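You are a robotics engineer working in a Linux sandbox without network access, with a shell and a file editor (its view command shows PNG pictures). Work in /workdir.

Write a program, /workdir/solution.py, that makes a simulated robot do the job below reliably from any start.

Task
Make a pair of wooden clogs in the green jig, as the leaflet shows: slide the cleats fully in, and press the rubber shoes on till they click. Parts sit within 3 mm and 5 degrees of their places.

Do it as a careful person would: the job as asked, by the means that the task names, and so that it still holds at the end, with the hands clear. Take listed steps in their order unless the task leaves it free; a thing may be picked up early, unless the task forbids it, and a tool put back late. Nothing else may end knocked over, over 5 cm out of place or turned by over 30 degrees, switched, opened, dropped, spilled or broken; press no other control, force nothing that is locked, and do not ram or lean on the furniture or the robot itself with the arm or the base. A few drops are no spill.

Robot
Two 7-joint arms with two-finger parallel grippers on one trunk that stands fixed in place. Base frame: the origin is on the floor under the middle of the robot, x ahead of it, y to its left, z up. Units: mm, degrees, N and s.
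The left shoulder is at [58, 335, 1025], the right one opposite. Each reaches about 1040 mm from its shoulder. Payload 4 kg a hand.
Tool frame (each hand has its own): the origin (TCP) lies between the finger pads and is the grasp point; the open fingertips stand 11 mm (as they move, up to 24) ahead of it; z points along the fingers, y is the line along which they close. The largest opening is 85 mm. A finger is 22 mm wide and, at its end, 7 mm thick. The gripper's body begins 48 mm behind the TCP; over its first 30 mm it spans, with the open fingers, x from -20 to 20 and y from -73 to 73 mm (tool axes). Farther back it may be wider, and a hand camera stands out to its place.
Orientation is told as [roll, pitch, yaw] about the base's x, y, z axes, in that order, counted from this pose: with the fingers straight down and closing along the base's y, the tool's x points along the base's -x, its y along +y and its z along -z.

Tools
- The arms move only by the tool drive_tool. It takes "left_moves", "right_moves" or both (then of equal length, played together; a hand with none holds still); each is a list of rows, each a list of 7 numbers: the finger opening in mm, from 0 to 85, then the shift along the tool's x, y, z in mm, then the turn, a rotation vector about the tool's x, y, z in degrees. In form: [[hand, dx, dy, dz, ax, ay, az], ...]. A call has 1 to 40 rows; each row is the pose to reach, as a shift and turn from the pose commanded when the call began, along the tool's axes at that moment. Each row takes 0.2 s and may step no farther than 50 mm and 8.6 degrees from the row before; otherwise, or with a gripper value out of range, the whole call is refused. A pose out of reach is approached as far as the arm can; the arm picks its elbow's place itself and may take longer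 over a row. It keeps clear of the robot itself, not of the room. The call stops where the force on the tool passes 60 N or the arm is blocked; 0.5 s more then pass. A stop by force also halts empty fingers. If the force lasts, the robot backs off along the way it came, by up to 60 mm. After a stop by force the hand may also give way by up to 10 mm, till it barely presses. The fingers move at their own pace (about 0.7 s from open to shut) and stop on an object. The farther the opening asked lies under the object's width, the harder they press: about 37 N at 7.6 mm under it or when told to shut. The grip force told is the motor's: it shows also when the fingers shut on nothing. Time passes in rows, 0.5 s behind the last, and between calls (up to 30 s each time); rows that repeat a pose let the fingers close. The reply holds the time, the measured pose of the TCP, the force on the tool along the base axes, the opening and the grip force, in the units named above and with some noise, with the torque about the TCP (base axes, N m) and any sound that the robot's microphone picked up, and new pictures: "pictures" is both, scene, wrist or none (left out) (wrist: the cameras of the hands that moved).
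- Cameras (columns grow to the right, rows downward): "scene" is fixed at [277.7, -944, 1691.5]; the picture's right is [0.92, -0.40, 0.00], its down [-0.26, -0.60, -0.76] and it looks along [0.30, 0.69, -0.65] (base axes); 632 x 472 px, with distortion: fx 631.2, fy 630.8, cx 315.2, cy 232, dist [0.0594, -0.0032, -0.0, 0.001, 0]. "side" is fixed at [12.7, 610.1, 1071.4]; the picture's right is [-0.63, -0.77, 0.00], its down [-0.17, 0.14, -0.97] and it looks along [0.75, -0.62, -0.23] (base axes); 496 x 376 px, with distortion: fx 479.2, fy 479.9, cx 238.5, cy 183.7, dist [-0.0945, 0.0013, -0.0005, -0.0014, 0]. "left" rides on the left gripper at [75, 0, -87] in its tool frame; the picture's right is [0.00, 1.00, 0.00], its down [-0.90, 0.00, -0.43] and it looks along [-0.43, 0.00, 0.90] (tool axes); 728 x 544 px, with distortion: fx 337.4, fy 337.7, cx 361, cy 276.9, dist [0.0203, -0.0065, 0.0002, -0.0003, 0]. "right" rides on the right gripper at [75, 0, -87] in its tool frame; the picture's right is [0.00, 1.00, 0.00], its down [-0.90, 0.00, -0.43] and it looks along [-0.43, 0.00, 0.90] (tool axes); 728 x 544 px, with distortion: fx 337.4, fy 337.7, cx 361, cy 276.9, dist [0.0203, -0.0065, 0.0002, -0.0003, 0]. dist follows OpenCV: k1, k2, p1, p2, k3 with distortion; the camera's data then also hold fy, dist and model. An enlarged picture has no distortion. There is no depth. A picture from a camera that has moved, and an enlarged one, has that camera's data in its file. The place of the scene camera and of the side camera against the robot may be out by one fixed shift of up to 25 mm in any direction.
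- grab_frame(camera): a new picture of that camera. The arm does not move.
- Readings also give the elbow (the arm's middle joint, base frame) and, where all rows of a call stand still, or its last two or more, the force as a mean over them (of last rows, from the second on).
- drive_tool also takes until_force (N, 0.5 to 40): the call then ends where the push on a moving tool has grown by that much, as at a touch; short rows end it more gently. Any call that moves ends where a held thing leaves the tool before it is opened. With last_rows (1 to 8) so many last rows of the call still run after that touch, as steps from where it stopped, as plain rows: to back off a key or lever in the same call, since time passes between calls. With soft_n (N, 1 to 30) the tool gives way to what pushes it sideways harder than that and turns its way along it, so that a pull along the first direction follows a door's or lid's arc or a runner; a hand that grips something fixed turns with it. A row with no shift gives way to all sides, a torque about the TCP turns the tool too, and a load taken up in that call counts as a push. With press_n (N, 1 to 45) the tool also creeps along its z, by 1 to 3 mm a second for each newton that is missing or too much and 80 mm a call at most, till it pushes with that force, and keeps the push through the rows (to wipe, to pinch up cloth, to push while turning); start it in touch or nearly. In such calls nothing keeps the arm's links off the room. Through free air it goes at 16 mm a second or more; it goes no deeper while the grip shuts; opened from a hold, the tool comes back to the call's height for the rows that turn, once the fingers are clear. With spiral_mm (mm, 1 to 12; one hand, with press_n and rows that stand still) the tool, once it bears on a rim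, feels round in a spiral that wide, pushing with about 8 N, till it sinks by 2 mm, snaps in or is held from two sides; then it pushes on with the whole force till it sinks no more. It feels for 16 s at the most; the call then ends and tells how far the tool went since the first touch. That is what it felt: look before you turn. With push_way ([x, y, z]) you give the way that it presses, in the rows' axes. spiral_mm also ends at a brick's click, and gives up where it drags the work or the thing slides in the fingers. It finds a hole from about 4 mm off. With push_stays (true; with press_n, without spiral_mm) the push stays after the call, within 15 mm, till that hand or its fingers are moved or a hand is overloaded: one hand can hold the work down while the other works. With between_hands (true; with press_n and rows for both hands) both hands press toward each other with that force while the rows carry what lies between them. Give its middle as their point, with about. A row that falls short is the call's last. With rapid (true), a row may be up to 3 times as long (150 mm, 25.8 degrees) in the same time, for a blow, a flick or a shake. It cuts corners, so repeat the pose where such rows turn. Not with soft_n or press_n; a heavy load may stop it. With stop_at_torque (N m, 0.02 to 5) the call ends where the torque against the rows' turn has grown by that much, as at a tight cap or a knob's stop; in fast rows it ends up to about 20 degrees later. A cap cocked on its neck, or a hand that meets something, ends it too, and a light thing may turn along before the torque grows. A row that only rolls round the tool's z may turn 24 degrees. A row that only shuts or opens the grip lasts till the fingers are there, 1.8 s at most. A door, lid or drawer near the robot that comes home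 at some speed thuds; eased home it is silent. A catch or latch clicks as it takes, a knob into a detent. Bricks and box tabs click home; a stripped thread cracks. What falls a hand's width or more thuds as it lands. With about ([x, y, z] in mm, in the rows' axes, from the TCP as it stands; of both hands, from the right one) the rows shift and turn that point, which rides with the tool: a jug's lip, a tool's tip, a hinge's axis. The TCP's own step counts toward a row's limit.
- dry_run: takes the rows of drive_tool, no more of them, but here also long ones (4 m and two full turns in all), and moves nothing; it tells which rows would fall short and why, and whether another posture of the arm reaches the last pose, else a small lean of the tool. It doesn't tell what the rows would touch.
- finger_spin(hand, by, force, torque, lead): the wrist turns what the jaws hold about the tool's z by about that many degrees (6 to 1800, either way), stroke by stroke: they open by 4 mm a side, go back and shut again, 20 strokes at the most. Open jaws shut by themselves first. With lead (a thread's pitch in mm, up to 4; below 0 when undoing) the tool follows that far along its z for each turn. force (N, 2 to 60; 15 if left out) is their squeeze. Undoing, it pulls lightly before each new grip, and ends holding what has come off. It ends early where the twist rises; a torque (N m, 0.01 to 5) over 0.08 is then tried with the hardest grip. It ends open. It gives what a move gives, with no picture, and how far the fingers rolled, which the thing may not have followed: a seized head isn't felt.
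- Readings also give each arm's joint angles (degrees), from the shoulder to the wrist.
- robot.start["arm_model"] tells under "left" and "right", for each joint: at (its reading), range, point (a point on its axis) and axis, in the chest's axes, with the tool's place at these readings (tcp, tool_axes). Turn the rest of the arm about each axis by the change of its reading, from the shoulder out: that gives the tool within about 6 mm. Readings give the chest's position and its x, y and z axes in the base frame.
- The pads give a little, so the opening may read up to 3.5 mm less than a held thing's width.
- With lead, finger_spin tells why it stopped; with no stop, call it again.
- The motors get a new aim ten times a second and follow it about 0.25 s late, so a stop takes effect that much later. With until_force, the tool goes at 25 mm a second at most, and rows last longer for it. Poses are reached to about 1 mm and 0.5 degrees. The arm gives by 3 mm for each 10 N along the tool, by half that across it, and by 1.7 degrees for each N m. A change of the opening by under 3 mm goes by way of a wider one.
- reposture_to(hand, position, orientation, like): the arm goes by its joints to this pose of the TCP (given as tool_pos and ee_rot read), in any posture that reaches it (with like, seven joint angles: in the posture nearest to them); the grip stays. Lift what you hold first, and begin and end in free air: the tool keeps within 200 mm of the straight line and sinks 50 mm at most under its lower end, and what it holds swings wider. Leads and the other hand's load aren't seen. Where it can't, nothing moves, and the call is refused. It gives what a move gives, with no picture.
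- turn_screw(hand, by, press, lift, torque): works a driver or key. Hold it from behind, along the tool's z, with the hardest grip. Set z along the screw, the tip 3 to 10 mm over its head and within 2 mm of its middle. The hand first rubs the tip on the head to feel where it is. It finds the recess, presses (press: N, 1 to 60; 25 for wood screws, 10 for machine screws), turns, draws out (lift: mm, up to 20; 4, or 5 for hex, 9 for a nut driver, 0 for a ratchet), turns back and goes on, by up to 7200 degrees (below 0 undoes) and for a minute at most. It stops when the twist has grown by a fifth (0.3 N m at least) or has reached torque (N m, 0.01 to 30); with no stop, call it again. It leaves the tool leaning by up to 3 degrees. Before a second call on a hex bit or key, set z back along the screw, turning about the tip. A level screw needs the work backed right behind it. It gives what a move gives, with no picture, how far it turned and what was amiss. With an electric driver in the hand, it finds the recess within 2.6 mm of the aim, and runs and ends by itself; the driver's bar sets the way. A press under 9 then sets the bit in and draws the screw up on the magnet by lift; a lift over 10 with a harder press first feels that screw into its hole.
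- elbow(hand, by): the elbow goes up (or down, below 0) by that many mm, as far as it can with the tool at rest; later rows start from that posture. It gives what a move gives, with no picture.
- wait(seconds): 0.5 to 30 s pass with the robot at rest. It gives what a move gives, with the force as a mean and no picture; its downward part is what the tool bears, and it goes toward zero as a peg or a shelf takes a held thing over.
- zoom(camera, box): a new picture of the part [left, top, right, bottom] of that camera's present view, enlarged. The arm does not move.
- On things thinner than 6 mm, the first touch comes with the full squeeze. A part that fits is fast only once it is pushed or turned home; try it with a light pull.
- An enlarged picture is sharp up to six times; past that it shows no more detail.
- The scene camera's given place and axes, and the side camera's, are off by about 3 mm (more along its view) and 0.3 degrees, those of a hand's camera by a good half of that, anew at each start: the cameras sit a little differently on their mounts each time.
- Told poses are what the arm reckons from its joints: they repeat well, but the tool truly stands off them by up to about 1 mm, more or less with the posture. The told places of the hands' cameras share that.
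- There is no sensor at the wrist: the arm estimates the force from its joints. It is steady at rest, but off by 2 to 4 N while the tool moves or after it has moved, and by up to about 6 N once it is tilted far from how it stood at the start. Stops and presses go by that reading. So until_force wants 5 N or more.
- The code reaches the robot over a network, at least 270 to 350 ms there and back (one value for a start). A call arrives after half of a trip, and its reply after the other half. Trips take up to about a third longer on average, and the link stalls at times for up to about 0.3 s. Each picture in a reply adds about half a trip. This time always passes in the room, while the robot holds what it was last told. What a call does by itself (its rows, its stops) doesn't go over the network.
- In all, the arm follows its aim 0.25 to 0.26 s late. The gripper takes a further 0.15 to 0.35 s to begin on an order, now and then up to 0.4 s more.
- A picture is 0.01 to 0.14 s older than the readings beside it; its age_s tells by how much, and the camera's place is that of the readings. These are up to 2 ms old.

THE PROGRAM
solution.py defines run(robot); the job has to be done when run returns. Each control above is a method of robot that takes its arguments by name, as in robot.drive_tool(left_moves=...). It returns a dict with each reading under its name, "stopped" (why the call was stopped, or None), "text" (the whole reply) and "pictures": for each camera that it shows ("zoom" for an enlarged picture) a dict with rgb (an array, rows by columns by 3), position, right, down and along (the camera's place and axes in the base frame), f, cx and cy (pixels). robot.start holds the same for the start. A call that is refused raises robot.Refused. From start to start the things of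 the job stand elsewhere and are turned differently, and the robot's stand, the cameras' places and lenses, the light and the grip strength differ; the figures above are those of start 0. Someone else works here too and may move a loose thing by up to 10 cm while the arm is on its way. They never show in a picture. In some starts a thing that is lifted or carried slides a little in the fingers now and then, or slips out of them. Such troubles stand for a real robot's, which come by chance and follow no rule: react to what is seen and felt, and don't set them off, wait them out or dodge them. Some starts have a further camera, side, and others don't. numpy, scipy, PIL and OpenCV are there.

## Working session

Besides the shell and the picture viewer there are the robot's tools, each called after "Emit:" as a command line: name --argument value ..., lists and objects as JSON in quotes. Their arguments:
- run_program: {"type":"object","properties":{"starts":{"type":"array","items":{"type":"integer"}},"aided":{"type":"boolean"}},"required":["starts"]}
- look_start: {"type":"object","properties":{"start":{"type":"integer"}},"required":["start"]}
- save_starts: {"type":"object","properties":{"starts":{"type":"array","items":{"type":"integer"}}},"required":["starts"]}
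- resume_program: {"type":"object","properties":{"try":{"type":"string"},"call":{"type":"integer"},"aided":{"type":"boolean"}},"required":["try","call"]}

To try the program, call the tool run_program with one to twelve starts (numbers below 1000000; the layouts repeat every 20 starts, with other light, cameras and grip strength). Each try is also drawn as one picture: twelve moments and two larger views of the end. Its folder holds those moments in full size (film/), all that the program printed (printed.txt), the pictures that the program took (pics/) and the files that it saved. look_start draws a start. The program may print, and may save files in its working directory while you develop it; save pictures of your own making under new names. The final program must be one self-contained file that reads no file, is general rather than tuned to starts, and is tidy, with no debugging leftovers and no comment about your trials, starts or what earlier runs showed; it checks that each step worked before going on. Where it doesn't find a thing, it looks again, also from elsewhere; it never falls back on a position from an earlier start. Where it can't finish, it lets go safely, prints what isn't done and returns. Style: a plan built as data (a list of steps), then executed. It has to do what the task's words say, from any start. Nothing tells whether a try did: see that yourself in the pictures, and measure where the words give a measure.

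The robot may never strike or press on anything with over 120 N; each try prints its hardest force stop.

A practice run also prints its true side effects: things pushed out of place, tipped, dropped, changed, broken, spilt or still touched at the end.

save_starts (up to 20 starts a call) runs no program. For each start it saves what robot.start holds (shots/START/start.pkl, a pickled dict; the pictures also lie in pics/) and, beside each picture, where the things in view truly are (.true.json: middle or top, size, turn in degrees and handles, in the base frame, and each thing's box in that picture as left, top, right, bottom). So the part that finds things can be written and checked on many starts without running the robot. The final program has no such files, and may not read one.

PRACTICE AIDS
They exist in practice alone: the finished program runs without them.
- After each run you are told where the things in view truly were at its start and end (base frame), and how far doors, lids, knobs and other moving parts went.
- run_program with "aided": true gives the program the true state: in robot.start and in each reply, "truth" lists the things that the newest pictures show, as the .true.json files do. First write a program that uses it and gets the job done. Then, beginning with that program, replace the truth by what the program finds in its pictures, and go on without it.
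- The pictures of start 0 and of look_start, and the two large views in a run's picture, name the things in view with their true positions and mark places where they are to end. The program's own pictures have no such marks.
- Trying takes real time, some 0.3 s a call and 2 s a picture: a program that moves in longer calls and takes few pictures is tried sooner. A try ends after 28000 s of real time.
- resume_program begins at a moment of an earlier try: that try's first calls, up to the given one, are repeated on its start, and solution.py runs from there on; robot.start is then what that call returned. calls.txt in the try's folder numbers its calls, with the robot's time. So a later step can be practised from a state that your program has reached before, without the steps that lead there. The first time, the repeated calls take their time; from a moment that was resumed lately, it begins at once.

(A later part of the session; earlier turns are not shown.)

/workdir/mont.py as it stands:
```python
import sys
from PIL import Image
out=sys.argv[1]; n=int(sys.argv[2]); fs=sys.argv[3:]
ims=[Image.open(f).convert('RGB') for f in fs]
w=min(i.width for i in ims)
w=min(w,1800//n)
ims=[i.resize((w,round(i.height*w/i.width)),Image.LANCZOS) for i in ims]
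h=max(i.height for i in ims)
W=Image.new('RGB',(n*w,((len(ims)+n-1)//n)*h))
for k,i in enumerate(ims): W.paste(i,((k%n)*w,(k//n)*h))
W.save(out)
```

Emit:
run_program --starts '[6046,6047,6048,6049,6050,6051,6052,6053,6054,6055,6056,6057]'

```text
start 6046: the program ran to its end; ended at 453 s after 230 calls; force stops 0; side effects: none; picture: runs/043_start6046/film.png
truly, at the start (base frame, mm): clog sole middle [739.0, 322.0, 757.0], turned -104.0 degrees; dovetailed cleat middle [621.0, 239.0, 765.0], turned -104.0 degrees; dovetailed cleat middle [682.0, 225.0, 765.0], turned -104.0 degrees; clog sole middle [693.0, -384.0, 757.0], turned -102.0 degrees; dovetailed cleat middle [623.0, -258.0, 765.0], turned -102.0 degrees; dovetailed cleat middle [685.0, -272.0, 765.0], turned -102.0 degrees; rubber shoe middle [744.0, 210.0, 755.0], turned -104.0 degrees; rubber shoe middle [805.0, 195.0, 755.0], turned -104.0 degrees; rubber shoe middle [746.0, -285.0, 755.0], turned -102.0 degrees; rubber shoe middle [808.0, -299.0, 755.0], turned -102.0 degrees
truly, at the end (base frame, mm): clog sole middle [706.0, 27.0, 772.0], turned -90.0 degrees; dovetailed cleat middle [753.0, 27.0, 790.0], turned -90.0 degrees; dovetailed cleat middle [660.0, 27.0, 790.0], turned -90.0 degrees; clog sole middle [707.0, -67.0, 772.0], turned -90.0 degrees; dovetailed cleat middle [754.0, -67.0, 790.0], turned -90.0 degrees; dovetailed cleat middle [661.0, -67.0, 790.0], turned -90.0 degrees; rubber shoe middle [753.0, 27.0, 805.0], turned -90.0 degrees; rubber shoe middle [660.0, 27.0, 805.0], turned -90.0 degrees; rubber shoe middle [661.0, -67.0, 805.0], turned -90.0 degrees; rubber shoe middle [754.0, -67.0, 805.0], turned -90.0 degrees; parts board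 middle [705.0, -327.0, 744.0], turned -102.0 degrees; parts board middle [725.0, 266.0, 744.0], turned -104.0 degrees; clog jig middle [707.0, -20.0, 763.0], turned -90.0 degrees
Both clogs are finished.

start 6047: the program ran to its end; ended at 451 s after 224 calls; force stops 0; side effects: none; picture: runs/043_start6047/film.png
truly, at the start (base frame, mm): clog sole middle [673.0, 314.0, 757.0], turned -85.0 degrees; dovetailed cleat middle [588.0, 198.0, 765.0], turned -85.0 degrees; dovetailed cleat middle [651.0, 203.0, 765.0], turned -85.0 degrees; clog sole middle [659.0, -373.0, 757.0], turned -93.0 degrees; dovetailed cleat middle [569.0, -260.0, 765.0], turned -93.0 degrees; dovetailed cleat middle [632.0, -263.0, 765.0], turned -93.0 degrees; rubber shoe middle [713.0, 209.0, 755.0], turned -85.0 degrees; rubber shoe middle [776.0, 215.0, 755.0], turned -85.0 degrees; rubber shoe middle [695.0, -267.0, 755.0], turned -93.0 degrees; rubber shoe middle [758.0, -270.0, 755.0], turned -93.0 degrees; parts board middle [662.0, -315.0, 744.0], turned -93.0 degrees; clog jig middle [707.0, -20.0, 763.0], turned -90.0 degrees; parts board middle [678.0, 256.0, 744.0], turned -85.0 degrees
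truly, at the end (base frame, mm): clog sole middle [706.0, 27.0, 772.0], turned -90.0 degrees; dovetailed cleat middle [660.0, 28.0, 790.0], turned -90.0 degrees; dovetailed cleat middle [752.0, 27.0, 790.0], turned -90.0 degrees; clog sole middle [706.0, -67.0, 772.0], turned -90.0 degrees; dovetailed cleat middle [660.0, -67.0, 790.0], turned -90.0 degrees; dovetailed cleat middle [752.0, -67.0, 790.0], turned -90.0 degrees; rubber shoe middle [660.0, 28.0, 805.0], turned -90.0 degrees; rubber shoe middle [752.0, 27.0, 805.0], turned -90.0 degrees; rubber shoe middle [752.0, -67.0, 805.0], turned -90.0 degrees; rubber shoe middle [660.0, -67.0, 805.0], turned -90.0 degrees; parts board middle [662.0, -315.0, 744.0], turned -93.0 degrees; parts board middle [678.0, 256.0, 744.0], turned -85.0 degrees; clog jig middle [707.0, -20.0, 763.0], turned -90.0 degrees
Both clogs are finished.

start 6048: the program ran to its end; ended at 451 s after 224 calls; force stops 0; side effects: none; picture: runs/043_start6048/film.png
truly, at the start (base frame, mm): clog sole middle [710.0, 327.0, 757.0], turned -89.0 degrees; dovetailed cleat middle [617.0, 218.0, 765.0], turned -89.0 degrees; dovetailed cleat middle [680.0, 218.0, 765.0], turned -89.0 degrees; clog sole middle [688.0, -380.0, 757.0], turned -100.0 degrees; dovetailed cleat middle [613.0, -257.0, 765.0], turned -100.0 degrees; dovetailed cleat middle [675.0, -268.0, 765.0], turned -100.0 degrees; rubber shoe middle [743.0, 219.0, 755.0], turned -89.0 degrees; rubber shoe middle [806.0, 220.0, 755.0], turned -89.0 degrees; rubber shoe middle [737.0, -279.0, 755.0], turned -100.0 degrees; rubber shoe middle [799.0, -289.0, 755.0], turned -100.0 degrees; parts board middle [711.0, 269.0, 744.0], turned -89.0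 degrees
truly, at the end (base frame, mm): clog sole middle [707.0, 27.0, 772.0], turned -90.0 degrees; dovetailed cleat middle [661.0, 27.0, 790.0], turned -90.0 degrees; dovetailed cleat middle [753.0, 27.0, 790.0], turned -90.0 degrees; clog sole middle [707.0, -67.0, 772.0], turned -90.0 degrees; dovetailed cleat middle [753.0, -67.0, 790.0], turned -90.0 degrees; dovetailed cleat middle [661.0, -67.0, 790.0], turned -90.0 degrees; rubber shoe middle [661.0, 27.0, 805.0], turned -90.0 degrees; rubber shoe middle [753.0, 27.0, 805.0], turned -90.0 degrees; rubber shoe middle [753.0, -67.0, 805.0], turned -90.0 degrees; rubber shoe middle [661.0, -67.0, 805.0], turned -90.0 degrees; parts board middle [698.0, -323.0, 744.0], turned -100.0 degrees; parts board middle [711.0, 269.0, 744.0], turned -89.0 degrees; clog jig middle [707.0, -20.0, 763.0], turned -90.0 degrees
Both clogs are finished.

start 6049: the program ran to its end; ended at 528 s after 251 calls; force stops 0; side effects: none; picture: runs/043_start6049/film.png
truly, at the start (base frame, mm): clog sole middle [669.0, 302.0, 757.0], turned -85.0 degrees; dovetailed cleat middle [585.0, 186.0, 765.0], turned -85.0 degrees; dovetailed cleat middle [648.0, 192.0, 765.0], turned -85.0 degrees; clog sole middle [714.0, -343.0, 757.0], turned -96.0 degrees; dovetailed cleat middle [632.0, -225.0, 765.0], turned -96.0 degrees; dovetailed cleat middle [695.0, -232.0, 765.0], turned -96.0 degrees; rubber shoe middle [710.0, 198.0, 755.0], turned -85.0 degrees; rubber shoe middle [773.0, 204.0, 755.0], turned -85.0 degrees; rubber shoe middle [757.0, -239.0, 755.0], turned -96.0 degrees; rubber shoe middle [820.0, -246.0, 755.0], turned -96.0 degrees; parts board middle [675.0, 245.0, 744.0], turned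 -85.0 degrees
truly, at the end (base frame, mm): clog sole middle [707.0, 27.0, 772.0], turned -90.0 degrees; dovetailed cleat middle [661.0, 27.0, 790.0], turned -90.0 degrees; dovetailed cleat middle [753.0, 27.0, 790.0], turned -90.0 degrees; clog sole middle [706.0, -67.0, 772.0], turned -90.0 degrees; dovetailed cleat middle [660.0, -67.0, 790.0], turned -90.0 degrees; dovetailed cleat middle [753.0, -67.0, 790.0], turned -90.0 degrees; rubber shoe middle [753.0, 27.0, 805.0], turned -90.0 degrees; rubber shoe middle [661.0, 27.0, 805.0], turned -90.0 degrees; rubber shoe middle [753.0, -67.0, 805.0], turned -90.0 degrees; rubber shoe middle [660.0, -67.0, 805.0], turned -90.0 degrees; parts board middle [675.0, 245.0, 744.0], turned -85.0 degrees; parts board middle [721.0, -285.0, 744.0], turned -96.0 degrees; clog jig middle [707.0, -20.0, 763.0], turned -90.0 degrees
right sole: no sole stands ready on the board
Both clogs are finished.

start 6050: the program ran to its end; ended at 471 s after 224 calls; force stops 0; side effects: none; picture: runs/043_start6050/film.png
truly, at the start (base frame, mm): clog sole middle [723.0, 337.0, 757.0], turned -85.0 degrees; dovetailed cleat middle [638.0, 222.0, 765.0], turned -85.0 degrees; dovetailed cleat middle [700.0, 227.0, 765.0], turned -85.0 degrees; clog sole middle [702.0, -398.0, 757.0], turned -86.0 degrees; dovetailed cleat middle [599.0, -297.0, 765.0], turned -86.0 degrees; dovetailed cleat middle [662.0, -292.0, 765.0], turned -86.0 degrees; rubber shoe middle [763.0, 232.0, 755.0], turned -85.0 degrees; rubber shoe middle [826.0, 237.0, 755.0], turned -85.0 degrees; rubber shoe middle [725.0, -287.0, 755.0], turned -86.0 degrees; rubber shoe middle [788.0, -283.0, 755.0], turned -86.0 degrees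; parts board middle [728.0, 279.0, 744.0], turned -85.0 degrees
truly, at the end (base frame, mm): clog sole middle [706.0, 27.0, 772.0], turned -90.0 degrees; dovetailed cleat middle [752.0, 27.0, 790.0], turned -90.0 degrees; dovetailed cleat middle [660.0, 27.0, 790.0], turned -90.0 degrees; clog sole middle [706.0, -67.0, 772.0], turned -90.0 degrees; dovetailed cleat middle [752.0, -67.0, 790.0], turned -90.0 degrees; dovetailed cleat middle [660.0, -67.0, 790.0], turned -90.0 degrees; rubber shoe middle [752.0, 27.0, 805.0], turned -90.0 degrees; rubber shoe middle [660.0, 27.0, 805.0], turned -90.0 degrees; rubber shoe middle [752.0, -67.0, 805.0], turned -90.0 degrees; rubber shoe middle [660.0, -67.0, 805.0], turned -90.0 degrees; parts board middle [698.0, -340.0, 744.0], turned -86.0 degrees; parts board middle [728.0, 279.0, 744.0], turned -85.0 degrees; clog jig middle [707.0, -20.0, 763.0], turned -90.0 degrees
Both clogs are finished.

start 6051: the program ran to its end; ended at 599 s after 266 calls; force stops 0; side effects: none; picture: runs/043_start6051/film.png
truly, at the start (base frame, mm): clog sole middle [687.0, 301.0, 757.0], turned -93.0 degrees; dovetailed cleat middle [586.0, 198.0, 765.0], turned -93.0 degrees; dovetailed cleat middle [649.0, 195.0, 765.0], turned -93.0 degrees; clog sole middle [736.0, -355.0, 757.0], turned -89.0 degrees; dovetailed cleat middle [640.0, -249.0, 765.0], turned -89.0 degrees; dovetailed cleat middle [703.0, -248.0, 765.0], turned -89.0 degrees; rubber shoe middle [712.0, 191.0, 755.0], turned -93.0 degrees; rubber shoe middle [774.0, 187.0, 755.0], turned -93.0 degrees; rubber shoe middle [766.0, -247.0, 755.0], turned -89.0 degrees; rubber shoe middle [829.0, -246.0, 755.0], turned -89.0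 degrees; parts board middle [684.0, 243.0, 744.0], turned -93.0 degrees; clog jig middle [707.0, -20.0, 763.0], turned -90.0 degrees
truly, at the end (base frame, mm): clog sole middle [706.0, 27.0, 772.0], turned -90.0 degrees; dovetailed cleat middle [660.0, 27.0, 790.0], turned -90.0 degrees; dovetailed cleat middle [752.0, 27.0, 790.0], turned -89.0 degrees; clog sole middle [707.0, -67.0, 772.0], turned -90.0 degrees; dovetailed cleat middle [661.0, -67.0, 790.0], turned -90.0 degrees; dovetailed cleat middle [753.0, -67.0, 790.0], turned -90.0 degrees; rubber shoe middle [752.0, 27.0, 805.0], turned -89.0 degrees; rubber shoe middle [660.0, 27.0, 805.0], turned -89.0 degrees; rubber shoe middle [753.0, -67.0, 805.0], turned -90.0 degrees; rubber shoe middle [661.0, -67.0, 805.0], turned -90.0 degrees; parts board middle [684.0, 243.0, 744.0], turned -93.0 degrees; parts board middle [735.0, -297.0, 744.0], turned -89.0 degrees; clog jig middle [706.0, -20.0, 763.0], turned -90.0 degrees
right sole: the part slipped out of the fingers
left far shoe: the part slipped out of the fingers
Both clogs are finished.

start 6052: the program ran to its end; ended at 542 s after 241 calls; force stops 0; side effects: none; picture: runs/043_start6052/film.png
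truly, at the start (base frame, mm): clog sole middle [686.0, 299.0, 757.0], turned -90.0 degrees; dovetailed cleat middle [592.0, 190.0, 765.0], turned -90.0 degrees; dovetailed cleat middle [655.0, 191.0, 765.0], turned -90.0 degrees; clog sole middle [733.0, -362.0, 757.0], turned -78.0 degrees; dovetailed cleat middle [618.0, -276.0, 765.0], turned -78.0 degrees; dovetailed cleat middle [680.0, -263.0, 765.0], turned -78.0 degrees; rubber shoe middle [718.0, 191.0, 755.0], turned -90.0 degrees; rubber shoe middle [781.0, 192.0, 755.0], turned -90.0 degrees; rubber shoe middle [742.0, -250.0, 755.0], turned -78.0 degrees; rubber shoe middle [803.0, -238.0, 755.0], turned -78.0 degrees; parts board middle [721.0, -306.0, 744.0], turned -78.0 degrees; clog jig middle [707.0, -20.0, 763.0], turned -90.0 degrees; parts board middle [687.0, 241.0, 744.0], turned -90.0 degrees
truly, at the end (base frame, mm): clog sole middle [706.0, 27.0, 772.0], turned -90.0 degrees; dovetailed cleat middle [752.0, 27.0, 790.0], turned -90.0 degrees; dovetailed cleat middle [660.0, 27.0, 790.0], turned -90.0 degrees; clog sole middle [707.0, -67.0, 772.0], turned -90.0 degrees; dovetailed cleat middle [753.0, -67.0, 790.0], turned -90.0 degrees; dovetailed cleat middle [661.0, -67.0, 790.0], turned -90.0 degrees; rubber shoe middle [752.0, 27.0, 805.0], turned -90.0 degrees; rubber shoe middle [660.0, 27.0, 805.0], turned -90.0 degrees; rubber shoe middle [661.0, -67.0, 805.0], turned -90.0 degrees; rubber shoe middle [753.0, -67.0, 805.0], turned -90.0 degrees; parts board middle [687.0, 241.0, 744.0], turned -90.0 degrees; parts board middle [721.0, -306.0, 744.0], turned -79.0 degrees; clog jig middle [707.0, -20.0, 763.0], turned -90.0 degrees
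left near cleat: the part slipped out of the fingers
Both clogs are finished.

start 6053: the program ran to its end; ended at 445 s after 223 calls; force stops 0; side effects: none; picture: runs/043_start6053/film.png
truly, at the start (base frame, mm): clog sole middle [676.0, 316.0, 757.0], turned -85.0 degrees; dovetailed cleat middle [590.0, 201.0, 765.0], turned -85.0 degrees; dovetailed cleat middle [653.0, 206.0, 765.0], turned -85.0 degrees; clog sole middle [666.0, -357.0, 757.0], turned -98.0 degrees; dovetailed cleat middle [588.0, -236.0, 765.0], turned -98.0 degrees; dovetailed cleat middle [650.0, -245.0, 765.0], turned -98.0 degrees; rubber shoe middle [716.0, 211.0, 755.0], turned -85.0 degrees; rubber shoe middle [778.0, 216.0, 755.0], turned -85.0 degrees; rubber shoe middle [713.0, -255.0, 755.0], turned -98.0 degrees; rubber shoe middle [775.0, -264.0, 755.0], turned -98.0 degrees; parts board middle [675.0, -300.0, 744.0], turned -98.0 degrees; clog jig middle [707.0, -20.0, 763.0], turned -90.0 degrees; parts board middle [681.0, 258.0, 744.0], turned -85.0 degrees
truly, at the end (base frame, mm): clog sole middle [706.0, 27.0, 772.0], turned -90.0 degrees; dovetailed cleat middle [660.0, 28.0, 790.0], turned -90.0 degrees; dovetailed cleat middle [752.0, 27.0, 790.0], turned -90.0 degrees; clog sole middle [706.0, -67.0, 772.0], turned -90.0 degrees; dovetailed cleat middle [661.0, -67.0, 790.0], turned -90.0 degrees; dovetailed cleat middle [752.0, -67.0, 790.0], turned -90.0 degrees; rubber shoe middle [660.0, 28.0, 805.0], turned -90.0 degrees; rubber shoe middle [752.0, 27.0, 805.0], turned -90.0 degrees; rubber shoe middle [661.0, -67.0, 805.0], turned -90.0 degrees; rubber shoe middle [752.0, -67.0, 805.0], turned -90.0 degrees; parts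 board middle [675.0, -300.0, 744.0], turned -98.0 degrees; parts board middle [681.0, 258.0, 744.0], turned -85.0 degrees; clog jig middle [707.0, -20.0, 763.0], turned -90.0 degrees
Both clogs are finished.

start 6054: the program ran to its end; ended at 643 s after 272 calls; force stops 0; side effects: none; picture: runs/043_start6054/film.png
truly, at the start (base frame, mm): clog sole middle [669.0, 320.0, 757.0], turned -94.0 degrees; dovetailed cleat middle [567.0, 219.0, 765.0], turned -94.0 degrees; dovetailed cleat middle [629.0, 215.0, 765.0], turned -94.0 degrees; clog sole middle [713.0, -409.0, 757.0], turned -94.0 degrees; dovetailed cleat middle [626.0, -294.0, 765.0], turned -94.0 degrees; dovetailed cleat middle [689.0, -299.0, 765.0], turned -94.0 degrees; rubber shoe middle [692.0, 210.0, 755.0], turned -94.0 degrees; rubber shoe middle [755.0, 206.0, 755.0], turned -94.0 degrees; rubber shoe middle [751.0, -304.0, 755.0], turned -94.0 degrees; rubber shoe middle [814.0, -308.0, 755.0], turned -94.0 degrees; parts board middle [665.0, 262.0, 744.0], turned -94.0 degrees
truly, at the end (base frame, mm): clog sole middle [708.0, 27.0, 772.0], turned -90.0 degrees; dovetailed cleat middle [662.0, 27.0, 790.0], turned -90.0 degrees; dovetailed cleat middle [754.0, 27.0, 790.0], turned -90.0 degrees; clog sole middle [707.0, -67.0, 772.0], turned -90.0 degrees; dovetailed cleat middle [753.0, -67.0, 790.0], turned -90.0 degrees; dovetailed cleat middle [661.0, -67.0, 790.0], turned -90.0 degrees; rubber shoe middle [662.0, 27.0, 805.0], turned -90.0 degrees; rubber shoe middle [754.0, 27.0, 805.0], turned -90.0 degrees; rubber shoe middle [661.0, -67.0, 805.0], turned -90.0 degrees; rubber shoe middle [753.0, -67.0, 805.0], turned -90.0 degrees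; parts board middle [665.0, 262.0, 744.0], turned -94.0 degrees; parts board middle [717.0, -351.0, 744.0], turned -94.0 degrees; clog jig middle [707.0, -20.0, 763.0], turned -90.0 degrees; clog leaflet middle [939.0, 45.0, 873.0], turned -89.0 degrees
left sole: the part slipped out of the fingers
left near shoe: no shoe stands ready on the board
Both clogs are finished.

start 6055: the program ran to its end; ended at 442 s after 222 calls; force stops 0; side effects: none; picture: runs/043_start6055/film.png
truly, at the start (base frame, mm): clog sole middle [682.0, 330.0, 757.0], turned -84.0 degrees; dovetailed cleat middle [600.0, 212.0, 765.0], turned -84.0 degrees; dovetailed cleat middle [662.0, 219.0, 765.0], turned -84.0 degrees; clog sole middle [700.0, -385.0, 757.0], turned -108.0 degrees; dovetailed cleat middle [645.0, -253.0, 765.0], turned -108.0 degrees; dovetailed cleat middle [704.0, -273.0, 765.0], turned -108.0 degrees; rubber shoe middle [725.0, 226.0, 755.0], turned -84.0 degrees; rubber shoe middle [788.0, 233.0, 755.0], turned -84.0 degrees; rubber shoe middle [764.0, -293.0, 755.0], turned -108.0 degrees; rubber shoe middle [824.0, -312.0, 755.0], turned -108.0 degrees; parts board middle [689.0, 272.0, 744.0], turned -84.0 degrees; parts board middle [719.0, -330.0, 744.0], turned -108.0 degrees; clog jig middle [707.0, -20.0, 763.0], turned -90.0 degrees
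truly, at the end (base frame, mm): clog sole middle [707.0, 27.0, 772.0], turned -90.0 degrees; dovetailed cleat middle [660.0, 27.0, 790.0], turned -90.0 degrees; dovetailed cleat middle [753.0, 27.0, 790.0], turned -90.0 degrees; clog sole middle [706.0, -67.0, 772.0], turned -90.0 degrees; dovetailed cleat middle [752.0, -67.0, 790.0], turned -90.0 degrees; dovetailed cleat middle [660.0, -67.0, 790.0], turned -90.0 degrees; rubber shoe middle [660.0, 27.0, 805.0], turned -90.0 degrees; rubber shoe middle [753.0, 27.0, 805.0], turned -90.0 degrees; rubber shoe middle [660.0, -67.0, 805.0], turned -90.0 degrees; rubber shoe middle [752.0, -67.0, 805.0], turned -90.0 degrees; parts board middle [689.0, 272.0, 744.0], turned -84.0 degrees; parts board middle [719.0, -330.0, 744.0], turned -108.0 degrees; clog jig middle [707.0, -20.0, 763.0], turned -90.0 degrees
Both clogs are finished.

start 6056: the program ran to its end; ended at 428 s after 214 calls; force stops 0; side effects: none; picture: runs/043_start6056/film.png
truly, at the start (base frame, mm): clog sole middle [713.0, 305.0, 757.0], turned -87.0 degrees; dovetailed cleat middle [622.0, 193.0, 765.0], turned -87.0 degrees; dovetailed cleat middle [685.0, 195.0, 765.0], turned -87.0 degrees; clog sole middle [694.0, -339.0, 757.0], turned -87.0 degrees; dovetailed cleat middle [594.0, -237.0, 765.0], turned -87.0 degrees; dovetailed cleat middle [656.0, -233.0, 765.0], turned -87.0 degrees; rubber shoe middle [748.0, 198.0, 755.0], turned -87.0 degrees; rubber shoe middle [811.0, 201.0, 755.0], turned -87.0 degrees; rubber shoe middle [719.0, -230.0, 755.0], turned -87.0 degrees; rubber shoe middle [782.0, -226.0, 755.0], turned -87.0 degrees; parts board middle [691.0, -281.0, 744.0], turned -87.0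 degrees; clog jig middle [707.0, -20.0, 763.0], turned -90.0 degrees
truly, at the end (base frame, mm): clog sole middle [706.0, 27.0, 772.0], turned -90.0 degrees; dovetailed cleat middle [752.0, 27.0, 790.0], turned -90.0 degrees; dovetailed cleat middle [660.0, 27.0, 790.0], turned -90.0 degrees; clog sole middle [706.0, -67.0, 772.0], turned -90.0 degrees; dovetailed cleat middle [660.0, -68.0, 790.0], turned -90.0 degrees; dovetailed cleat middle [752.0, -67.0, 790.0], turned -90.0 degrees; rubber shoe middle [752.0, 27.0, 805.0], turned -90.0 degrees; rubber shoe middle [660.0, 27.0, 805.0], turned -90.0 degrees; rubber shoe middle [660.0, -68.0, 805.0], turned -90.0 degrees; rubber shoe middle [752.0, -67.0, 805.0], turned -90.0 degrees; parts board middle [691.0, -281.0, 744.0], turned -87.0 degrees; parts board middle [715.0, 247.0, 744.0], turned -87.0 degrees; clog jig middle [707.0, -20.0, 763.0], turned -90.0 degrees
Both clogs are finished.

start 6057: the program ran to its end; ended at 442 s after 219 calls; force stops 0; side effects: none; picture: runs/043_start6057/film.png
truly, at the start (base frame, mm): clog sole middle [719.0, 300.0, 757.0], turned -91.0 degrees; dovetailed cleat middle [622.0, 194.0, 765.0], turned -91.0 degrees; dovetailed cleat middle [685.0, 192.0, 765.0], turned -91.0 degrees; clog sole middle [691.0, -364.0, 757.0], turned -83.0 degrees; dovetailed cleat middle [584.0, -268.0, 765.0], turned -83.0 degrees; dovetailed cleat middle [646.0, -261.0, 765.0], turned -83.0 degrees; rubber shoe middle [748.0, 191.0, 755.0], turned -91.0 degrees; rubber shoe middle [811.0, 190.0, 755.0], turned -91.0 degrees; rubber shoe middle [709.0, -253.0, 755.0], turned -83.0 degrees; rubber shoe middle [771.0, -245.0, 755.0], turned -83.0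 degrees; clog jig middle [707.0, -20.0, 763.0], turned -90.0 degrees; parts board middle [684.0, -306.0, 744.0], turned -83.0 degrees; parts board middle [718.0, 242.0, 744.0], turned -91.0 degrees
truly, at the end (base frame, mm): clog sole middle [706.0, 27.0, 772.0], turned -90.0 degrees; dovetailed cleat middle [660.0, 27.0, 790.0], turned -90.0 degrees; dovetailed cleat middle [752.0, 27.0, 790.0], turned -90.0 degrees; clog sole middle [705.0, -67.0, 772.0], turned -90.0 degrees; dovetailed cleat middle [660.0, -67.0, 790.0], turned -90.0 degrees; dovetailed cleat middle [751.0, -67.0, 790.0], turned -90.0 degrees; rubber shoe middle [752.0, 27.0, 805.0], turned -90.0 degrees; rubber shoe middle [660.0, 27.0, 805.0], turned -90.0 degrees; rubber shoe middle [751.0, -67.0, 805.0], turned -90.0 degrees; rubber shoe middle [660.0, -67.0, 805.0], turned -90.0 degrees; parts board middle [684.0, -306.0, 744.0], turned -83.0 degrees; parts board middle [718.0, 242.0, 744.0], turned -91.0 degrees; clog jig middle [706.0, -20.0, 763.0], turned -90.0 degrees
Both clogs are finished.
```

```bash
cd /workdir && ls runs/043_start6049/pics | grep png | head -14; sed -n 12,24p runs/043_start6049/calls.txt; cd runs/043_start6049/pics && python3 /workdir/mont.py /tmp/m.png 3 $(ls *.png | grep -v ^000 | sed -n 5,10p)
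```

```text
000_left.png
000_right.png
000_scene.png
000_side.png
010_left.png
011_left.png
015_right.png
016_right.png
019_right.png
021_right.png
024_right.png
028_right.png
030_right.png
033_right.png
12 29.0 s grab_frame
13 29.6 s grab_frame
14 36.1 s drive_tool
15 36.5 s grab_frame
16 40.7 s drive_tool
17 41.0 s grab_frame
18 44.4 s drive_tool
19 44.8 s grab_frame
20 49.2 s drive_tool
21 51.6 s drive_tool
22 52.0 s grab_frame
23 56.2 s drive_tool
24 56.6 s grab_frame
```

View /tmp/m.png

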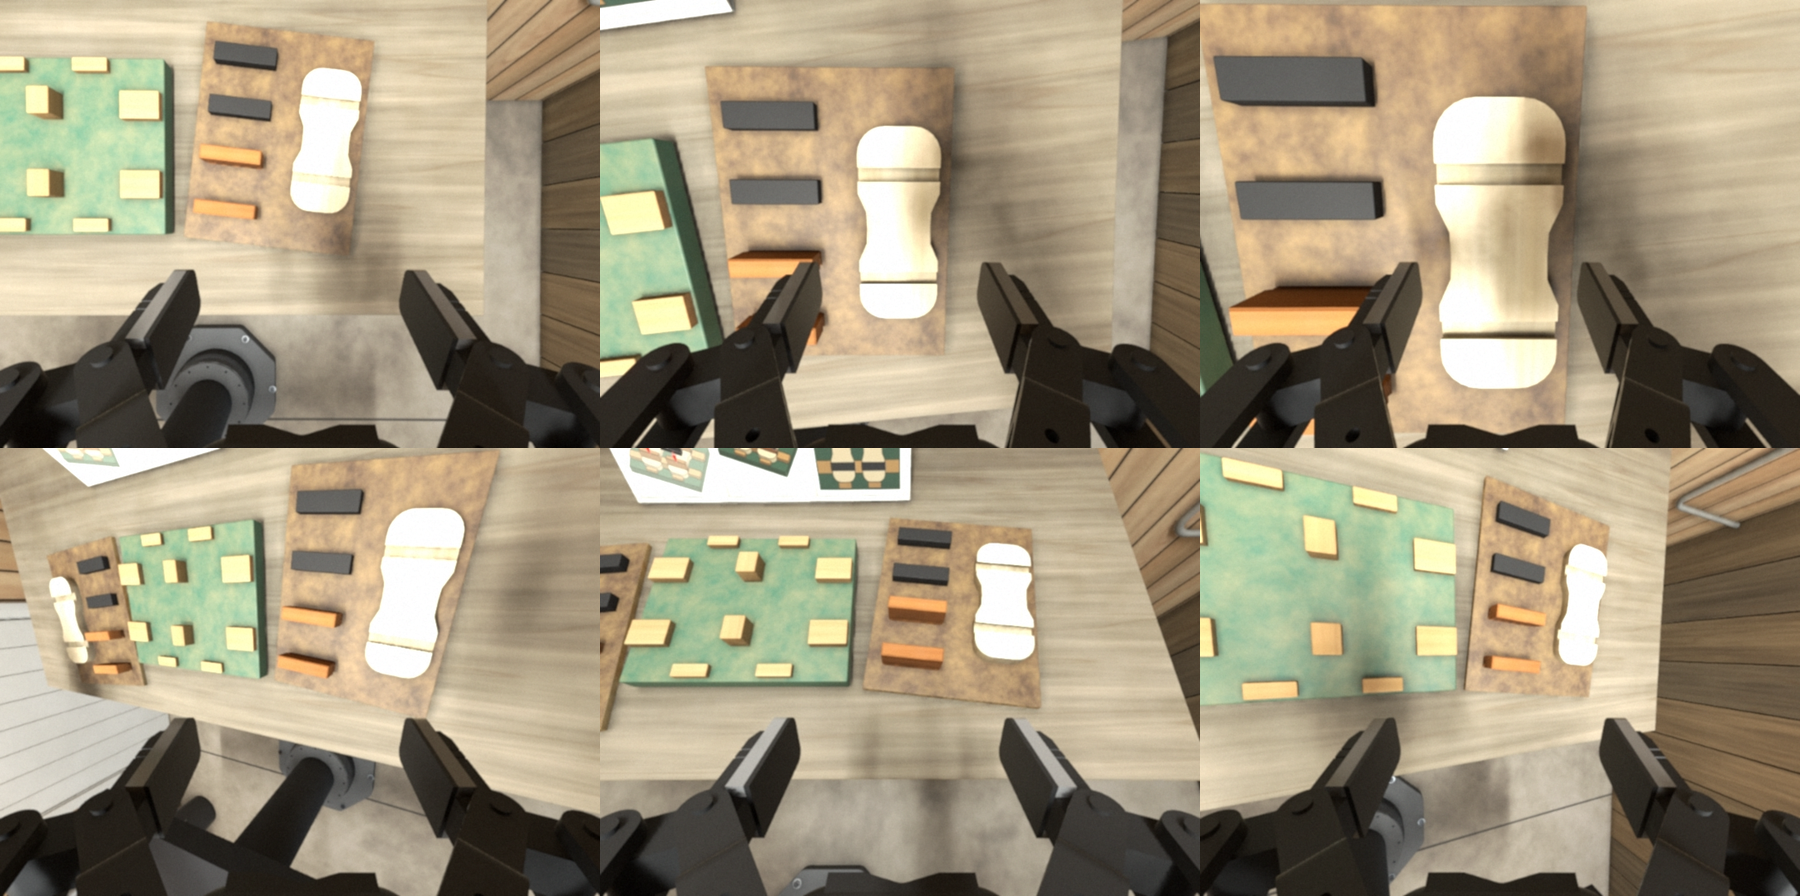

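View /workdir/runs/043_start6054/film.png

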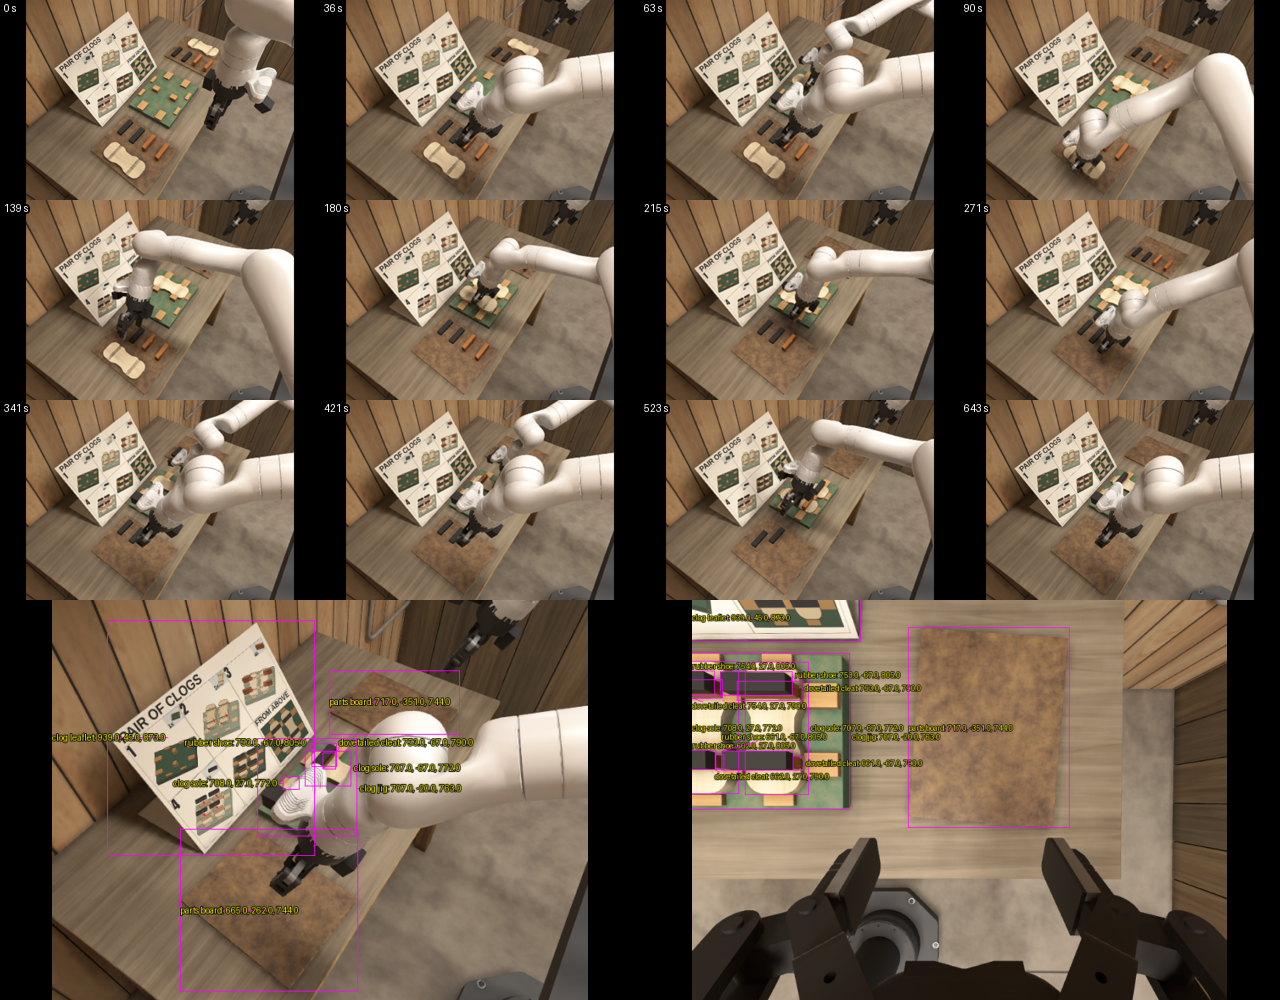

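Emit:
run_program --starts '[7058,7059,7060,7061,7062,7063,7064,7065]'

```text
start 7058: the program ran to its end; ended at 447 s after 225 calls; force stops 0; side effects: none; picture: runs/044_start7058/film.png
truly, at the start (base frame, mm): clog sole middle [675.0, 308.0, 757.0], turned -85.0 degrees; dovetailed cleat middle [590.0, 192.0, 765.0], turned -85.0 degrees; dovetailed cleat middle [653.0, 198.0, 765.0], turned -85.0 degrees; clog sole middle [696.0, -396.0, 757.0], turned -90.0 degrees; dovetailed cleat middle [601.0, -288.0, 765.0], turned -90.0 degrees; dovetailed cleat middle [664.0, -288.0, 765.0], turned -90.0 degrees; rubber shoe middle [716.0, 204.0, 755.0], turned -85.0 degrees; rubber shoe middle [778.0, 209.0, 755.0], turned -85.0 degrees; rubber shoe middle [727.0, -287.0, 755.0], turned -90.0 degrees; rubber shoe middle [790.0, -287.0, 755.0], turned -90.0 degrees; parts board middle [696.0, -338.0, 744.0], turned -90.0 degrees; clog jig middle [707.0, -20.0, 763.0], turned -90.0 degrees
truly, at the end (base frame, mm): clog sole middle [706.0, 27.0, 772.0], turned -90.0 degrees; dovetailed cleat middle [660.0, 27.0, 790.0], turned -90.0 degrees; dovetailed cleat middle [752.0, 27.0, 790.0], turned -90.0 degrees; clog sole middle [707.0, -67.0, 772.0], turned -90.0 degrees; dovetailed cleat middle [753.0, -68.0, 790.0], turned -90.0 degrees; dovetailed cleat middle [661.0, -67.0, 790.0], turned -90.0 degrees; rubber shoe middle [660.0, 27.0, 805.0], turned -90.0 degrees; rubber shoe middle [752.0, 27.0, 805.0], turned -90.0 degrees; rubber shoe middle [753.0, -68.0, 805.0], turned -90.0 degrees; rubber shoe middle [661.0, -67.0, 805.0], turned -90.0 degrees; parts board middle [680.0, 250.0, 744.0], turned -85.0 degrees; parts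 board middle [696.0, -338.0, 744.0], turned -90.0 degrees; clog jig middle [707.0, -20.0, 763.0], turned -90.0 degrees
Both clogs are finished.

start 7059: the program ran to its end; ended at 429 s after 221 calls; force stops 0; side effects: none; picture: runs/044_start7059/film.png
truly, at the start (base frame, mm): clog sole middle [735.0, 302.0, 757.0], turned -96.0 degrees; dovetailed cleat middle [629.0, 204.0, 765.0], turned -96.0 degrees; dovetailed cleat middle [692.0, 198.0, 765.0], turned -96.0 degrees; clog sole middle [692.0, -381.0, 757.0], turned -96.0 degrees; dovetailed cleat middle [609.0, -264.0, 765.0], turned -96.0 degrees; dovetailed cleat middle [672.0, -271.0, 765.0], turned -96.0 degrees; rubber shoe middle [754.0, 191.0, 755.0], turned -96.0 degrees; rubber shoe middle [817.0, 185.0, 755.0], turned -96.0 degrees; rubber shoe middle [734.0, -277.0, 755.0], turned -96.0 degrees; rubber shoe middle [797.0, -284.0, 755.0], turned -96.0 degrees; parts board middle [729.0, 244.0, 744.0], turned -96.0 degrees; parts board middle [698.0, -324.0, 744.0], turned -96.0 degrees; clog jig middle [707.0, -20.0, 763.0], turned -90.0 degrees
truly, at the end (base frame, mm): clog sole middle [706.0, 27.0, 772.0], turned -90.0 degrees; dovetailed cleat middle [752.0, 27.0, 790.0], turned -89.0 degrees; dovetailed cleat middle [660.0, 27.0, 790.0], turned -90.0 degrees; clog sole middle [707.0, -68.0, 772.0], turned -90.0 degrees; dovetailed cleat middle [753.0, -67.0, 790.0], turned -90.0 degrees; dovetailed cleat middle [661.0, -67.0, 790.0], turned -90.0 degrees; rubber shoe middle [752.0, 27.0, 805.0], turned -89.0 degrees; rubber shoe middle [660.0, 27.0, 805.0], turned -90.0 degrees; rubber shoe middle [661.0, -67.0, 805.0], turned -90.0 degrees;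 rubber shoe middle [753.0, -67.0, 805.0], turned -90.0 degrees; parts board middle [698.0, -324.0, 744.0], turned -96.0 degrees; parts board middle [729.0, 244.0, 744.0], turned -96.0 degrees; clog jig middle [707.0, -20.0, 763.0], turned -90.0 degrees
Both clogs are finished.

start 7060: the program ran to its end; ended at 451 s after 219 calls; force stops 0; side effects: none; picture: runs/044_start7060/film.png
truly, at the start (base frame, mm): clog sole middle [737.0, 325.0, 757.0], turned -87.0 degrees; dovetailed cleat middle [648.0, 212.0, 765.0], turned -87.0 degrees; dovetailed cleat middle [711.0, 215.0, 765.0], turned -87.0 degrees; clog sole middle [710.0, -370.0, 757.0], turned -83.0 degrees; dovetailed cleat middle [603.0, -274.0, 765.0], turned -83.0 degrees; dovetailed cleat middle [665.0, -266.0, 765.0], turned -83.0 degrees; rubber shoe middle [774.0, 219.0, 755.0], turned -87.0 degrees; rubber shoe middle [837.0, 222.0, 755.0], turned -87.0 degrees; rubber shoe middle [728.0, -259.0, 755.0], turned -83.0 degrees; rubber shoe middle [790.0, -252.0, 755.0], turned -83.0 degrees; parts board middle [740.0, 267.0, 744.0], turned -87.0 degrees; clog jig middle [707.0, -20.0, 763.0], turned -90.0 degrees
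truly, at the end (base frame, mm): clog sole middle [706.0, 27.0, 772.0], turned -90.0 degrees; dovetailed cleat middle [752.0, 27.0, 790.0], turned -90.0 degrees; dovetailed cleat middle [660.0, 27.0, 790.0], turned -90.0 degrees; clog sole middle [706.0, -67.0, 772.0], turned -90.0 degrees; dovetailed cleat middle [753.0, -67.0, 790.0], turned -90.0 degrees; dovetailed cleat middle [661.0, -67.0, 790.0], turned -90.0 degrees; rubber shoe middle [660.0, 27.0, 805.0], turned -90.0 degrees; rubber shoe middle [752.0, 27.0, 805.0], turned -90.0 degrees; rubber shoe middle [661.0, -67.0, 805.0], turned -90.0 degrees; rubber shoe middle [753.0, -67.0, 805.0], turned -90.0 degrees; parts board middle [703.0, -312.0, 744.0], turned -83.0 degrees; parts board middle [740.0, 267.0, 744.0], turned -87.0 degrees; clog jig middle [707.0, -20.0, 763.0], turned -90.0 degrees
Both clogs are finished.

start 7061: the program ran to its end; ended at 444 s after 221 calls; force stops 0; side effects: none; picture: runs/044_start7061/film.png
truly, at the start (base frame, mm): clog sole middle [669.0, 331.0, 757.0], turned -82.0 degrees; dovetailed cleat middle [589.0, 211.0, 765.0], turned -82.0 degrees; dovetailed cleat middle [652.0, 219.0, 765.0], turned -82.0 degrees; clog sole middle [718.0, -389.0, 757.0], turned -71.0 degrees; dovetailed cleat middle [592.0, -319.0, 765.0], turned -71.0 degrees; dovetailed cleat middle [652.0, -298.0, 765.0], turned -71.0 degrees; rubber shoe middle [714.0, 228.0, 755.0], turned -82.0 degrees; rubber shoe middle [777.0, 236.0, 755.0], turned -82.0 degrees; rubber shoe middle [711.0, -277.0, 755.0], turned -71.0 degrees; rubber shoe middle [771.0, -256.0, 755.0], turned -71.0 degrees; parts board middle [699.0, -335.0, 744.0], turned -71.0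 degrees; clog jig middle [707.0, -20.0, 763.0], turned -90.0 degrees
truly, at the end (base frame, mm): clog sole middle [707.0, 27.0, 772.0], turned -90.0 degrees; dovetailed cleat middle [661.0, 27.0, 790.0], turned -90.0 degrees; dovetailed cleat middle [752.0, 27.0, 790.0], turned -90.0 degrees; clog sole middle [707.0, -67.0, 772.0], turned -90.0 degrees; dovetailed cleat middle [753.0, -67.0, 790.0], turned -90.0 degrees; dovetailed cleat middle [661.0, -67.0, 790.0], turned -90.0 degrees; rubber shoe middle [752.0, 27.0, 805.0], turned -90.0 degrees; rubber shoe middle [661.0, 27.0, 805.0], turned -90.0 degrees; rubber shoe middle [753.0, -67.0, 805.0], turned -90.0 degrees; rubber shoe middle [661.0, -67.0, 805.0], turned -90.0 degrees; parts board middle [677.0, 273.0, 744.0], turned -82.0 degrees; parts board middle [699.0, -335.0, 744.0], turned -71.0 degrees; clog jig middle [707.0, -20.0, 763.0], turned -90.0 degrees
Both clogs are finished.

start 7062: the program ran to its end; ended at 467 s after 221 calls; force stops 0; side effects: none; picture: runs/044_start7062/film.png
truly, at the start (base frame, mm): clog sole middle [749.0, 331.0, 757.0], turned -89.0 degrees; dovetailed cleat middle [655.0, 222.0, 765.0], turned -89.0 degrees; dovetailed cleat middle [718.0, 222.0, 765.0], turned -89.0 degrees; clog sole middle [696.0, -352.0, 757.0], turned -88.0 degrees; dovetailed cleat middle [596.0, -248.0, 765.0], turned -88.0 degrees; dovetailed cleat middle [659.0, -245.0, 765.0], turned -88.0 degrees; rubber shoe middle [781.0, 223.0, 755.0], turned -89.0 degrees; rubber shoe middle [844.0, 223.0, 755.0], turned -89.0 degrees; rubber shoe middle [722.0, -243.0, 755.0], turned -88.0 degrees; rubber shoe middle [785.0, -240.0, 755.0], turned -88.0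 degrees; parts board middle [694.0, -294.0, 744.0], turned -88.0 degrees; clog jig middle [707.0, -20.0, 763.0], turned -90.0 degrees
truly, at the end (base frame, mm): clog sole middle [707.0, 27.0, 772.0], turned -90.0 degrees; dovetailed cleat middle [753.0, 27.0, 790.0], turned -90.0 degrees; dovetailed cleat middle [661.0, 27.0, 790.0], turned -90.0 degrees; clog sole middle [707.0, -67.0, 772.0], turned -90.0 degrees; dovetailed cleat middle [661.0, -68.0, 790.0], turned -90.0 degrees; dovetailed cleat middle [753.0, -67.0, 790.0], turned -90.0 degrees; rubber shoe middle [661.0, 27.0, 805.0], turned -90.0 degrees; rubber shoe middle [753.0, 27.0, 805.0], turned -90.0 degrees; rubber shoe middle [661.0, -68.0, 805.0], turned -90.0 degrees; rubber shoe middle [753.0, -67.0, 805.0], turned -90.0 degrees; parts board middle [694.0, -294.0, 744.0], turned -88.0 degrees; parts board middle [749.0, 273.0, 744.0], turned -89.0 degrees; clog jig middle [707.0, -20.0, 763.0], turned -90.0 degrees
Both clogs are finished.

start 7063: the program ran to its end; ended at 428 s after 214 calls; force stops 0; side effects: none; picture: runs/044_start7063/film.png
truly, at the start (base frame, mm): clog sole middle [738.0, 300.0, 757.0], turned -92.0 degrees; dovetailed cleat middle [639.0, 196.0, 765.0], turned -92.0 degrees; dovetailed cleat middle [702.0, 194.0, 765.0], turned -92.0 degrees; clog sole middle [721.0, -355.0, 757.0], turned -98.0 degrees; dovetailed cleat middle [642.0, -235.0, 765.0], turned -98.0 degrees; dovetailed cleat middle [705.0, -244.0, 765.0], turned -98.0 degrees; rubber shoe middle [765.0, 191.0, 755.0], turned -92.0 degrees; rubber shoe middle [828.0, 189.0, 755.0], turned -92.0 degrees; rubber shoe middle [767.0, -252.0, 755.0], turned -98.0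 degrees; rubber shoe middle [830.0, -261.0, 755.0], turned -98.0 degrees; parts board middle [736.0, 242.0, 744.0], turned -92.0 degrees; clog jig middle [707.0, -20.0, 763.0], turned -90.0 degrees
truly, at the end (base frame, mm): clog sole middle [706.0, 27.0, 772.0], turned -90.0 degrees; dovetailed cleat middle [753.0, 27.0, 790.0], turned -90.0 degrees; dovetailed cleat middle [661.0, 27.0, 790.0], turned -90.0 degrees; clog sole middle [706.0, -67.0, 772.0], turned -90.0 degrees; dovetailed cleat middle [753.0, -67.0, 790.0], turned -90.0 degrees; dovetailed cleat middle [661.0, -67.0, 790.0], turned -90.0 degrees; rubber shoe middle [753.0, 27.0, 805.0], turned -90.0 degrees; rubber shoe middle [661.0, 27.0, 805.0], turned -90.0 degrees; rubber shoe middle [753.0, -67.0, 805.0], turned -90.0 degrees; rubber shoe middle [661.0, -67.0, 805.0], turned -90.0 degrees; parts board middle [730.0, -298.0, 744.0], turned -98.0 degrees; parts board middle [736.0, 243.0, 744.0], turned -92.0 degrees; clog jig middle [707.0, -20.0, 763.0], turned -90.0 degrees
Both clogs are finished.

start 7064: the program ran to its end; ended at 529 s after 246 calls; force stops 0; side effects: none; picture: runs/044_start7064/film.png
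truly, at the start (base frame, mm): clog sole middle [703.0, 326.0, 757.0], turned -96.0 degrees; dovetailed cleat middle [598.0, 228.0, 765.0], turned -96.0 degrees; dovetailed cleat middle [661.0, 222.0, 765.0], turned -96.0 degrees; clog sole middle [676.0, -395.0, 757.0], turned -109.0 degrees; dovetailed cleat middle [621.0, -261.0, 765.0], turned -109.0 degrees; dovetailed cleat middle [681.0, -282.0, 765.0], turned -109.0 degrees; rubber shoe middle [724.0, 216.0, 755.0], turned -96.0 degrees; rubber shoe middle [787.0, 210.0, 755.0], turned -96.0 degrees; rubber shoe middle [740.0, -303.0, 755.0], turned -109.0 degrees; rubber shoe middle [800.0, -323.0, 755.0], turned -109.0 degrees; parts board middle [698.0, 269.0, 744.0], turned -96.0 degrees
truly, at the end (base frame, mm): clog sole middle [707.0, 27.0, 772.0], turned -90.0 degrees; dovetailed cleat middle [753.0, 27.0, 790.0], turned -90.0 degrees; dovetailed cleat middle [661.0, 27.0, 790.0], turned -90.0 degrees; clog sole middle [706.0, -67.0, 772.0], turned -90.0 degrees; dovetailed cleat middle [753.0, -67.0, 790.0], turned -90.0 degrees; dovetailed cleat middle [661.0, -67.0, 790.0], turned -90.0 degrees; rubber shoe middle [661.0, 27.0, 805.0], turned -89.0 degrees; rubber shoe middle [753.0, 27.0, 805.0], turned -90.0 degrees; rubber shoe middle [753.0, -67.0, 805.0], turned -90.0 degrees; rubber shoe middle [661.0, -67.0, 805.0], turned -90.0 degrees; parts board middle [698.0, 268.0, 744.0], turned -96.0 degrees; parts board middle [695.0, -340.0, 744.0], turned -109.0 degrees; clog jig middle [707.0, -20.0, 763.0], turned -90.0 degrees
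right far shoe: the fingers missed the shoe
Both clogs are finished.

start 7065: the program ran to its end; ended at 439 s after 219 calls; force stops 0; side effects: none; picture: runs/044_start7065/film.png
truly, at the start (base frame, mm): clog sole middle [671.0, 325.0, 757.0], turned -80.0 degrees; dovetailed cleat middle [597.0, 202.0, 765.0], turned -80.0 degrees; dovetailed cleat middle [659.0, 213.0, 765.0], turned -80.0 degrees; clog sole middle [716.0, -357.0, 757.0], turned -82.0 degrees; dovetailed cleat middle [607.0, -263.0, 765.0], turned -82.0 degrees; dovetailed cleat middle [669.0, -254.0, 765.0], turned -82.0 degrees; rubber shoe middle [721.0, 224.0, 755.0], turned -80.0 degrees; rubber shoe middle [783.0, 235.0, 755.0], turned -80.0 degrees; rubber shoe middle [731.0, -245.0, 755.0], turned -82.0 degrees; rubber shoe middle [794.0, -236.0, 755.0], turned -82.0 degrees; parts board middle [708.0, -299.0, 744.0], turned -82.0 degrees; clog jig middle [707.0, -20.0, 763.0], turned -90.0 degrees; parts board middle [681.0, 268.0, 744.0], turned -80.0 degrees
truly, at the end (base frame, mm): clog sole middle [706.0, 27.0, 772.0], turned -90.0 degrees; dovetailed cleat middle [660.0, 27.0, 790.0], turned -90.0 degrees; dovetailed cleat middle [752.0, 27.0, 790.0], turned -90.0 degrees; clog sole middle [706.0, -67.0, 772.0], turned -90.0 degrees; dovetailed cleat middle [660.0, -67.0, 790.0], turned -90.0 degrees; dovetailed cleat middle [752.0, -67.0, 790.0], turned -90.0 degrees; rubber shoe middle [660.0, 27.0, 805.0], turned -90.0 degrees; rubber shoe middle [752.0, 27.0, 805.0], turned -90.0 degrees; rubber shoe middle [660.0, -67.0, 805.0], turned -90.0 degrees; rubber shoe middle [752.0, -67.0, 805.0], turned -90.0 degrees; parts board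 middle [681.0, 268.0, 744.0], turned -80.0 degrees; parts board middle [708.0, -299.0, 744.0], turned -82.0 degrees; clog jig middle [706.0, -20.0, 763.0], turned -90.0 degrees
Both clogs are finished.
```

```bash
cd /workdir && cmp solution.py runs/044_start7064/solution.py && cmp solution.py runs/043_start6046/solution.py && echo same; cd runs/044_start7064/pics; ls *.png | tail -32 | tr '\n' ' '; python3 /workdir/mont.py /tmp/m.png 3 $(ls *right.png *zoom.png | sort | tail -11 | head -9)
```

```text
same
160_right.png 163_right.png 165_right.png 169_right.png 174_right.png 185_right.png 188_right.png 190_right.png 192_right.png 197_right.png 204_right.png 206_right.png 209_right.png 211_right.png 219_right.png 221_right.png 223_right.png 226_zoom.png 228_zoom.png 230_zoom.png 239_right.png 246_right.png 249_left.png 251_left.png 253_left.png 257_left.png 267_left.png 269_left.png 271_left.png 273_left.png 278_left.png 286_left.png 
```

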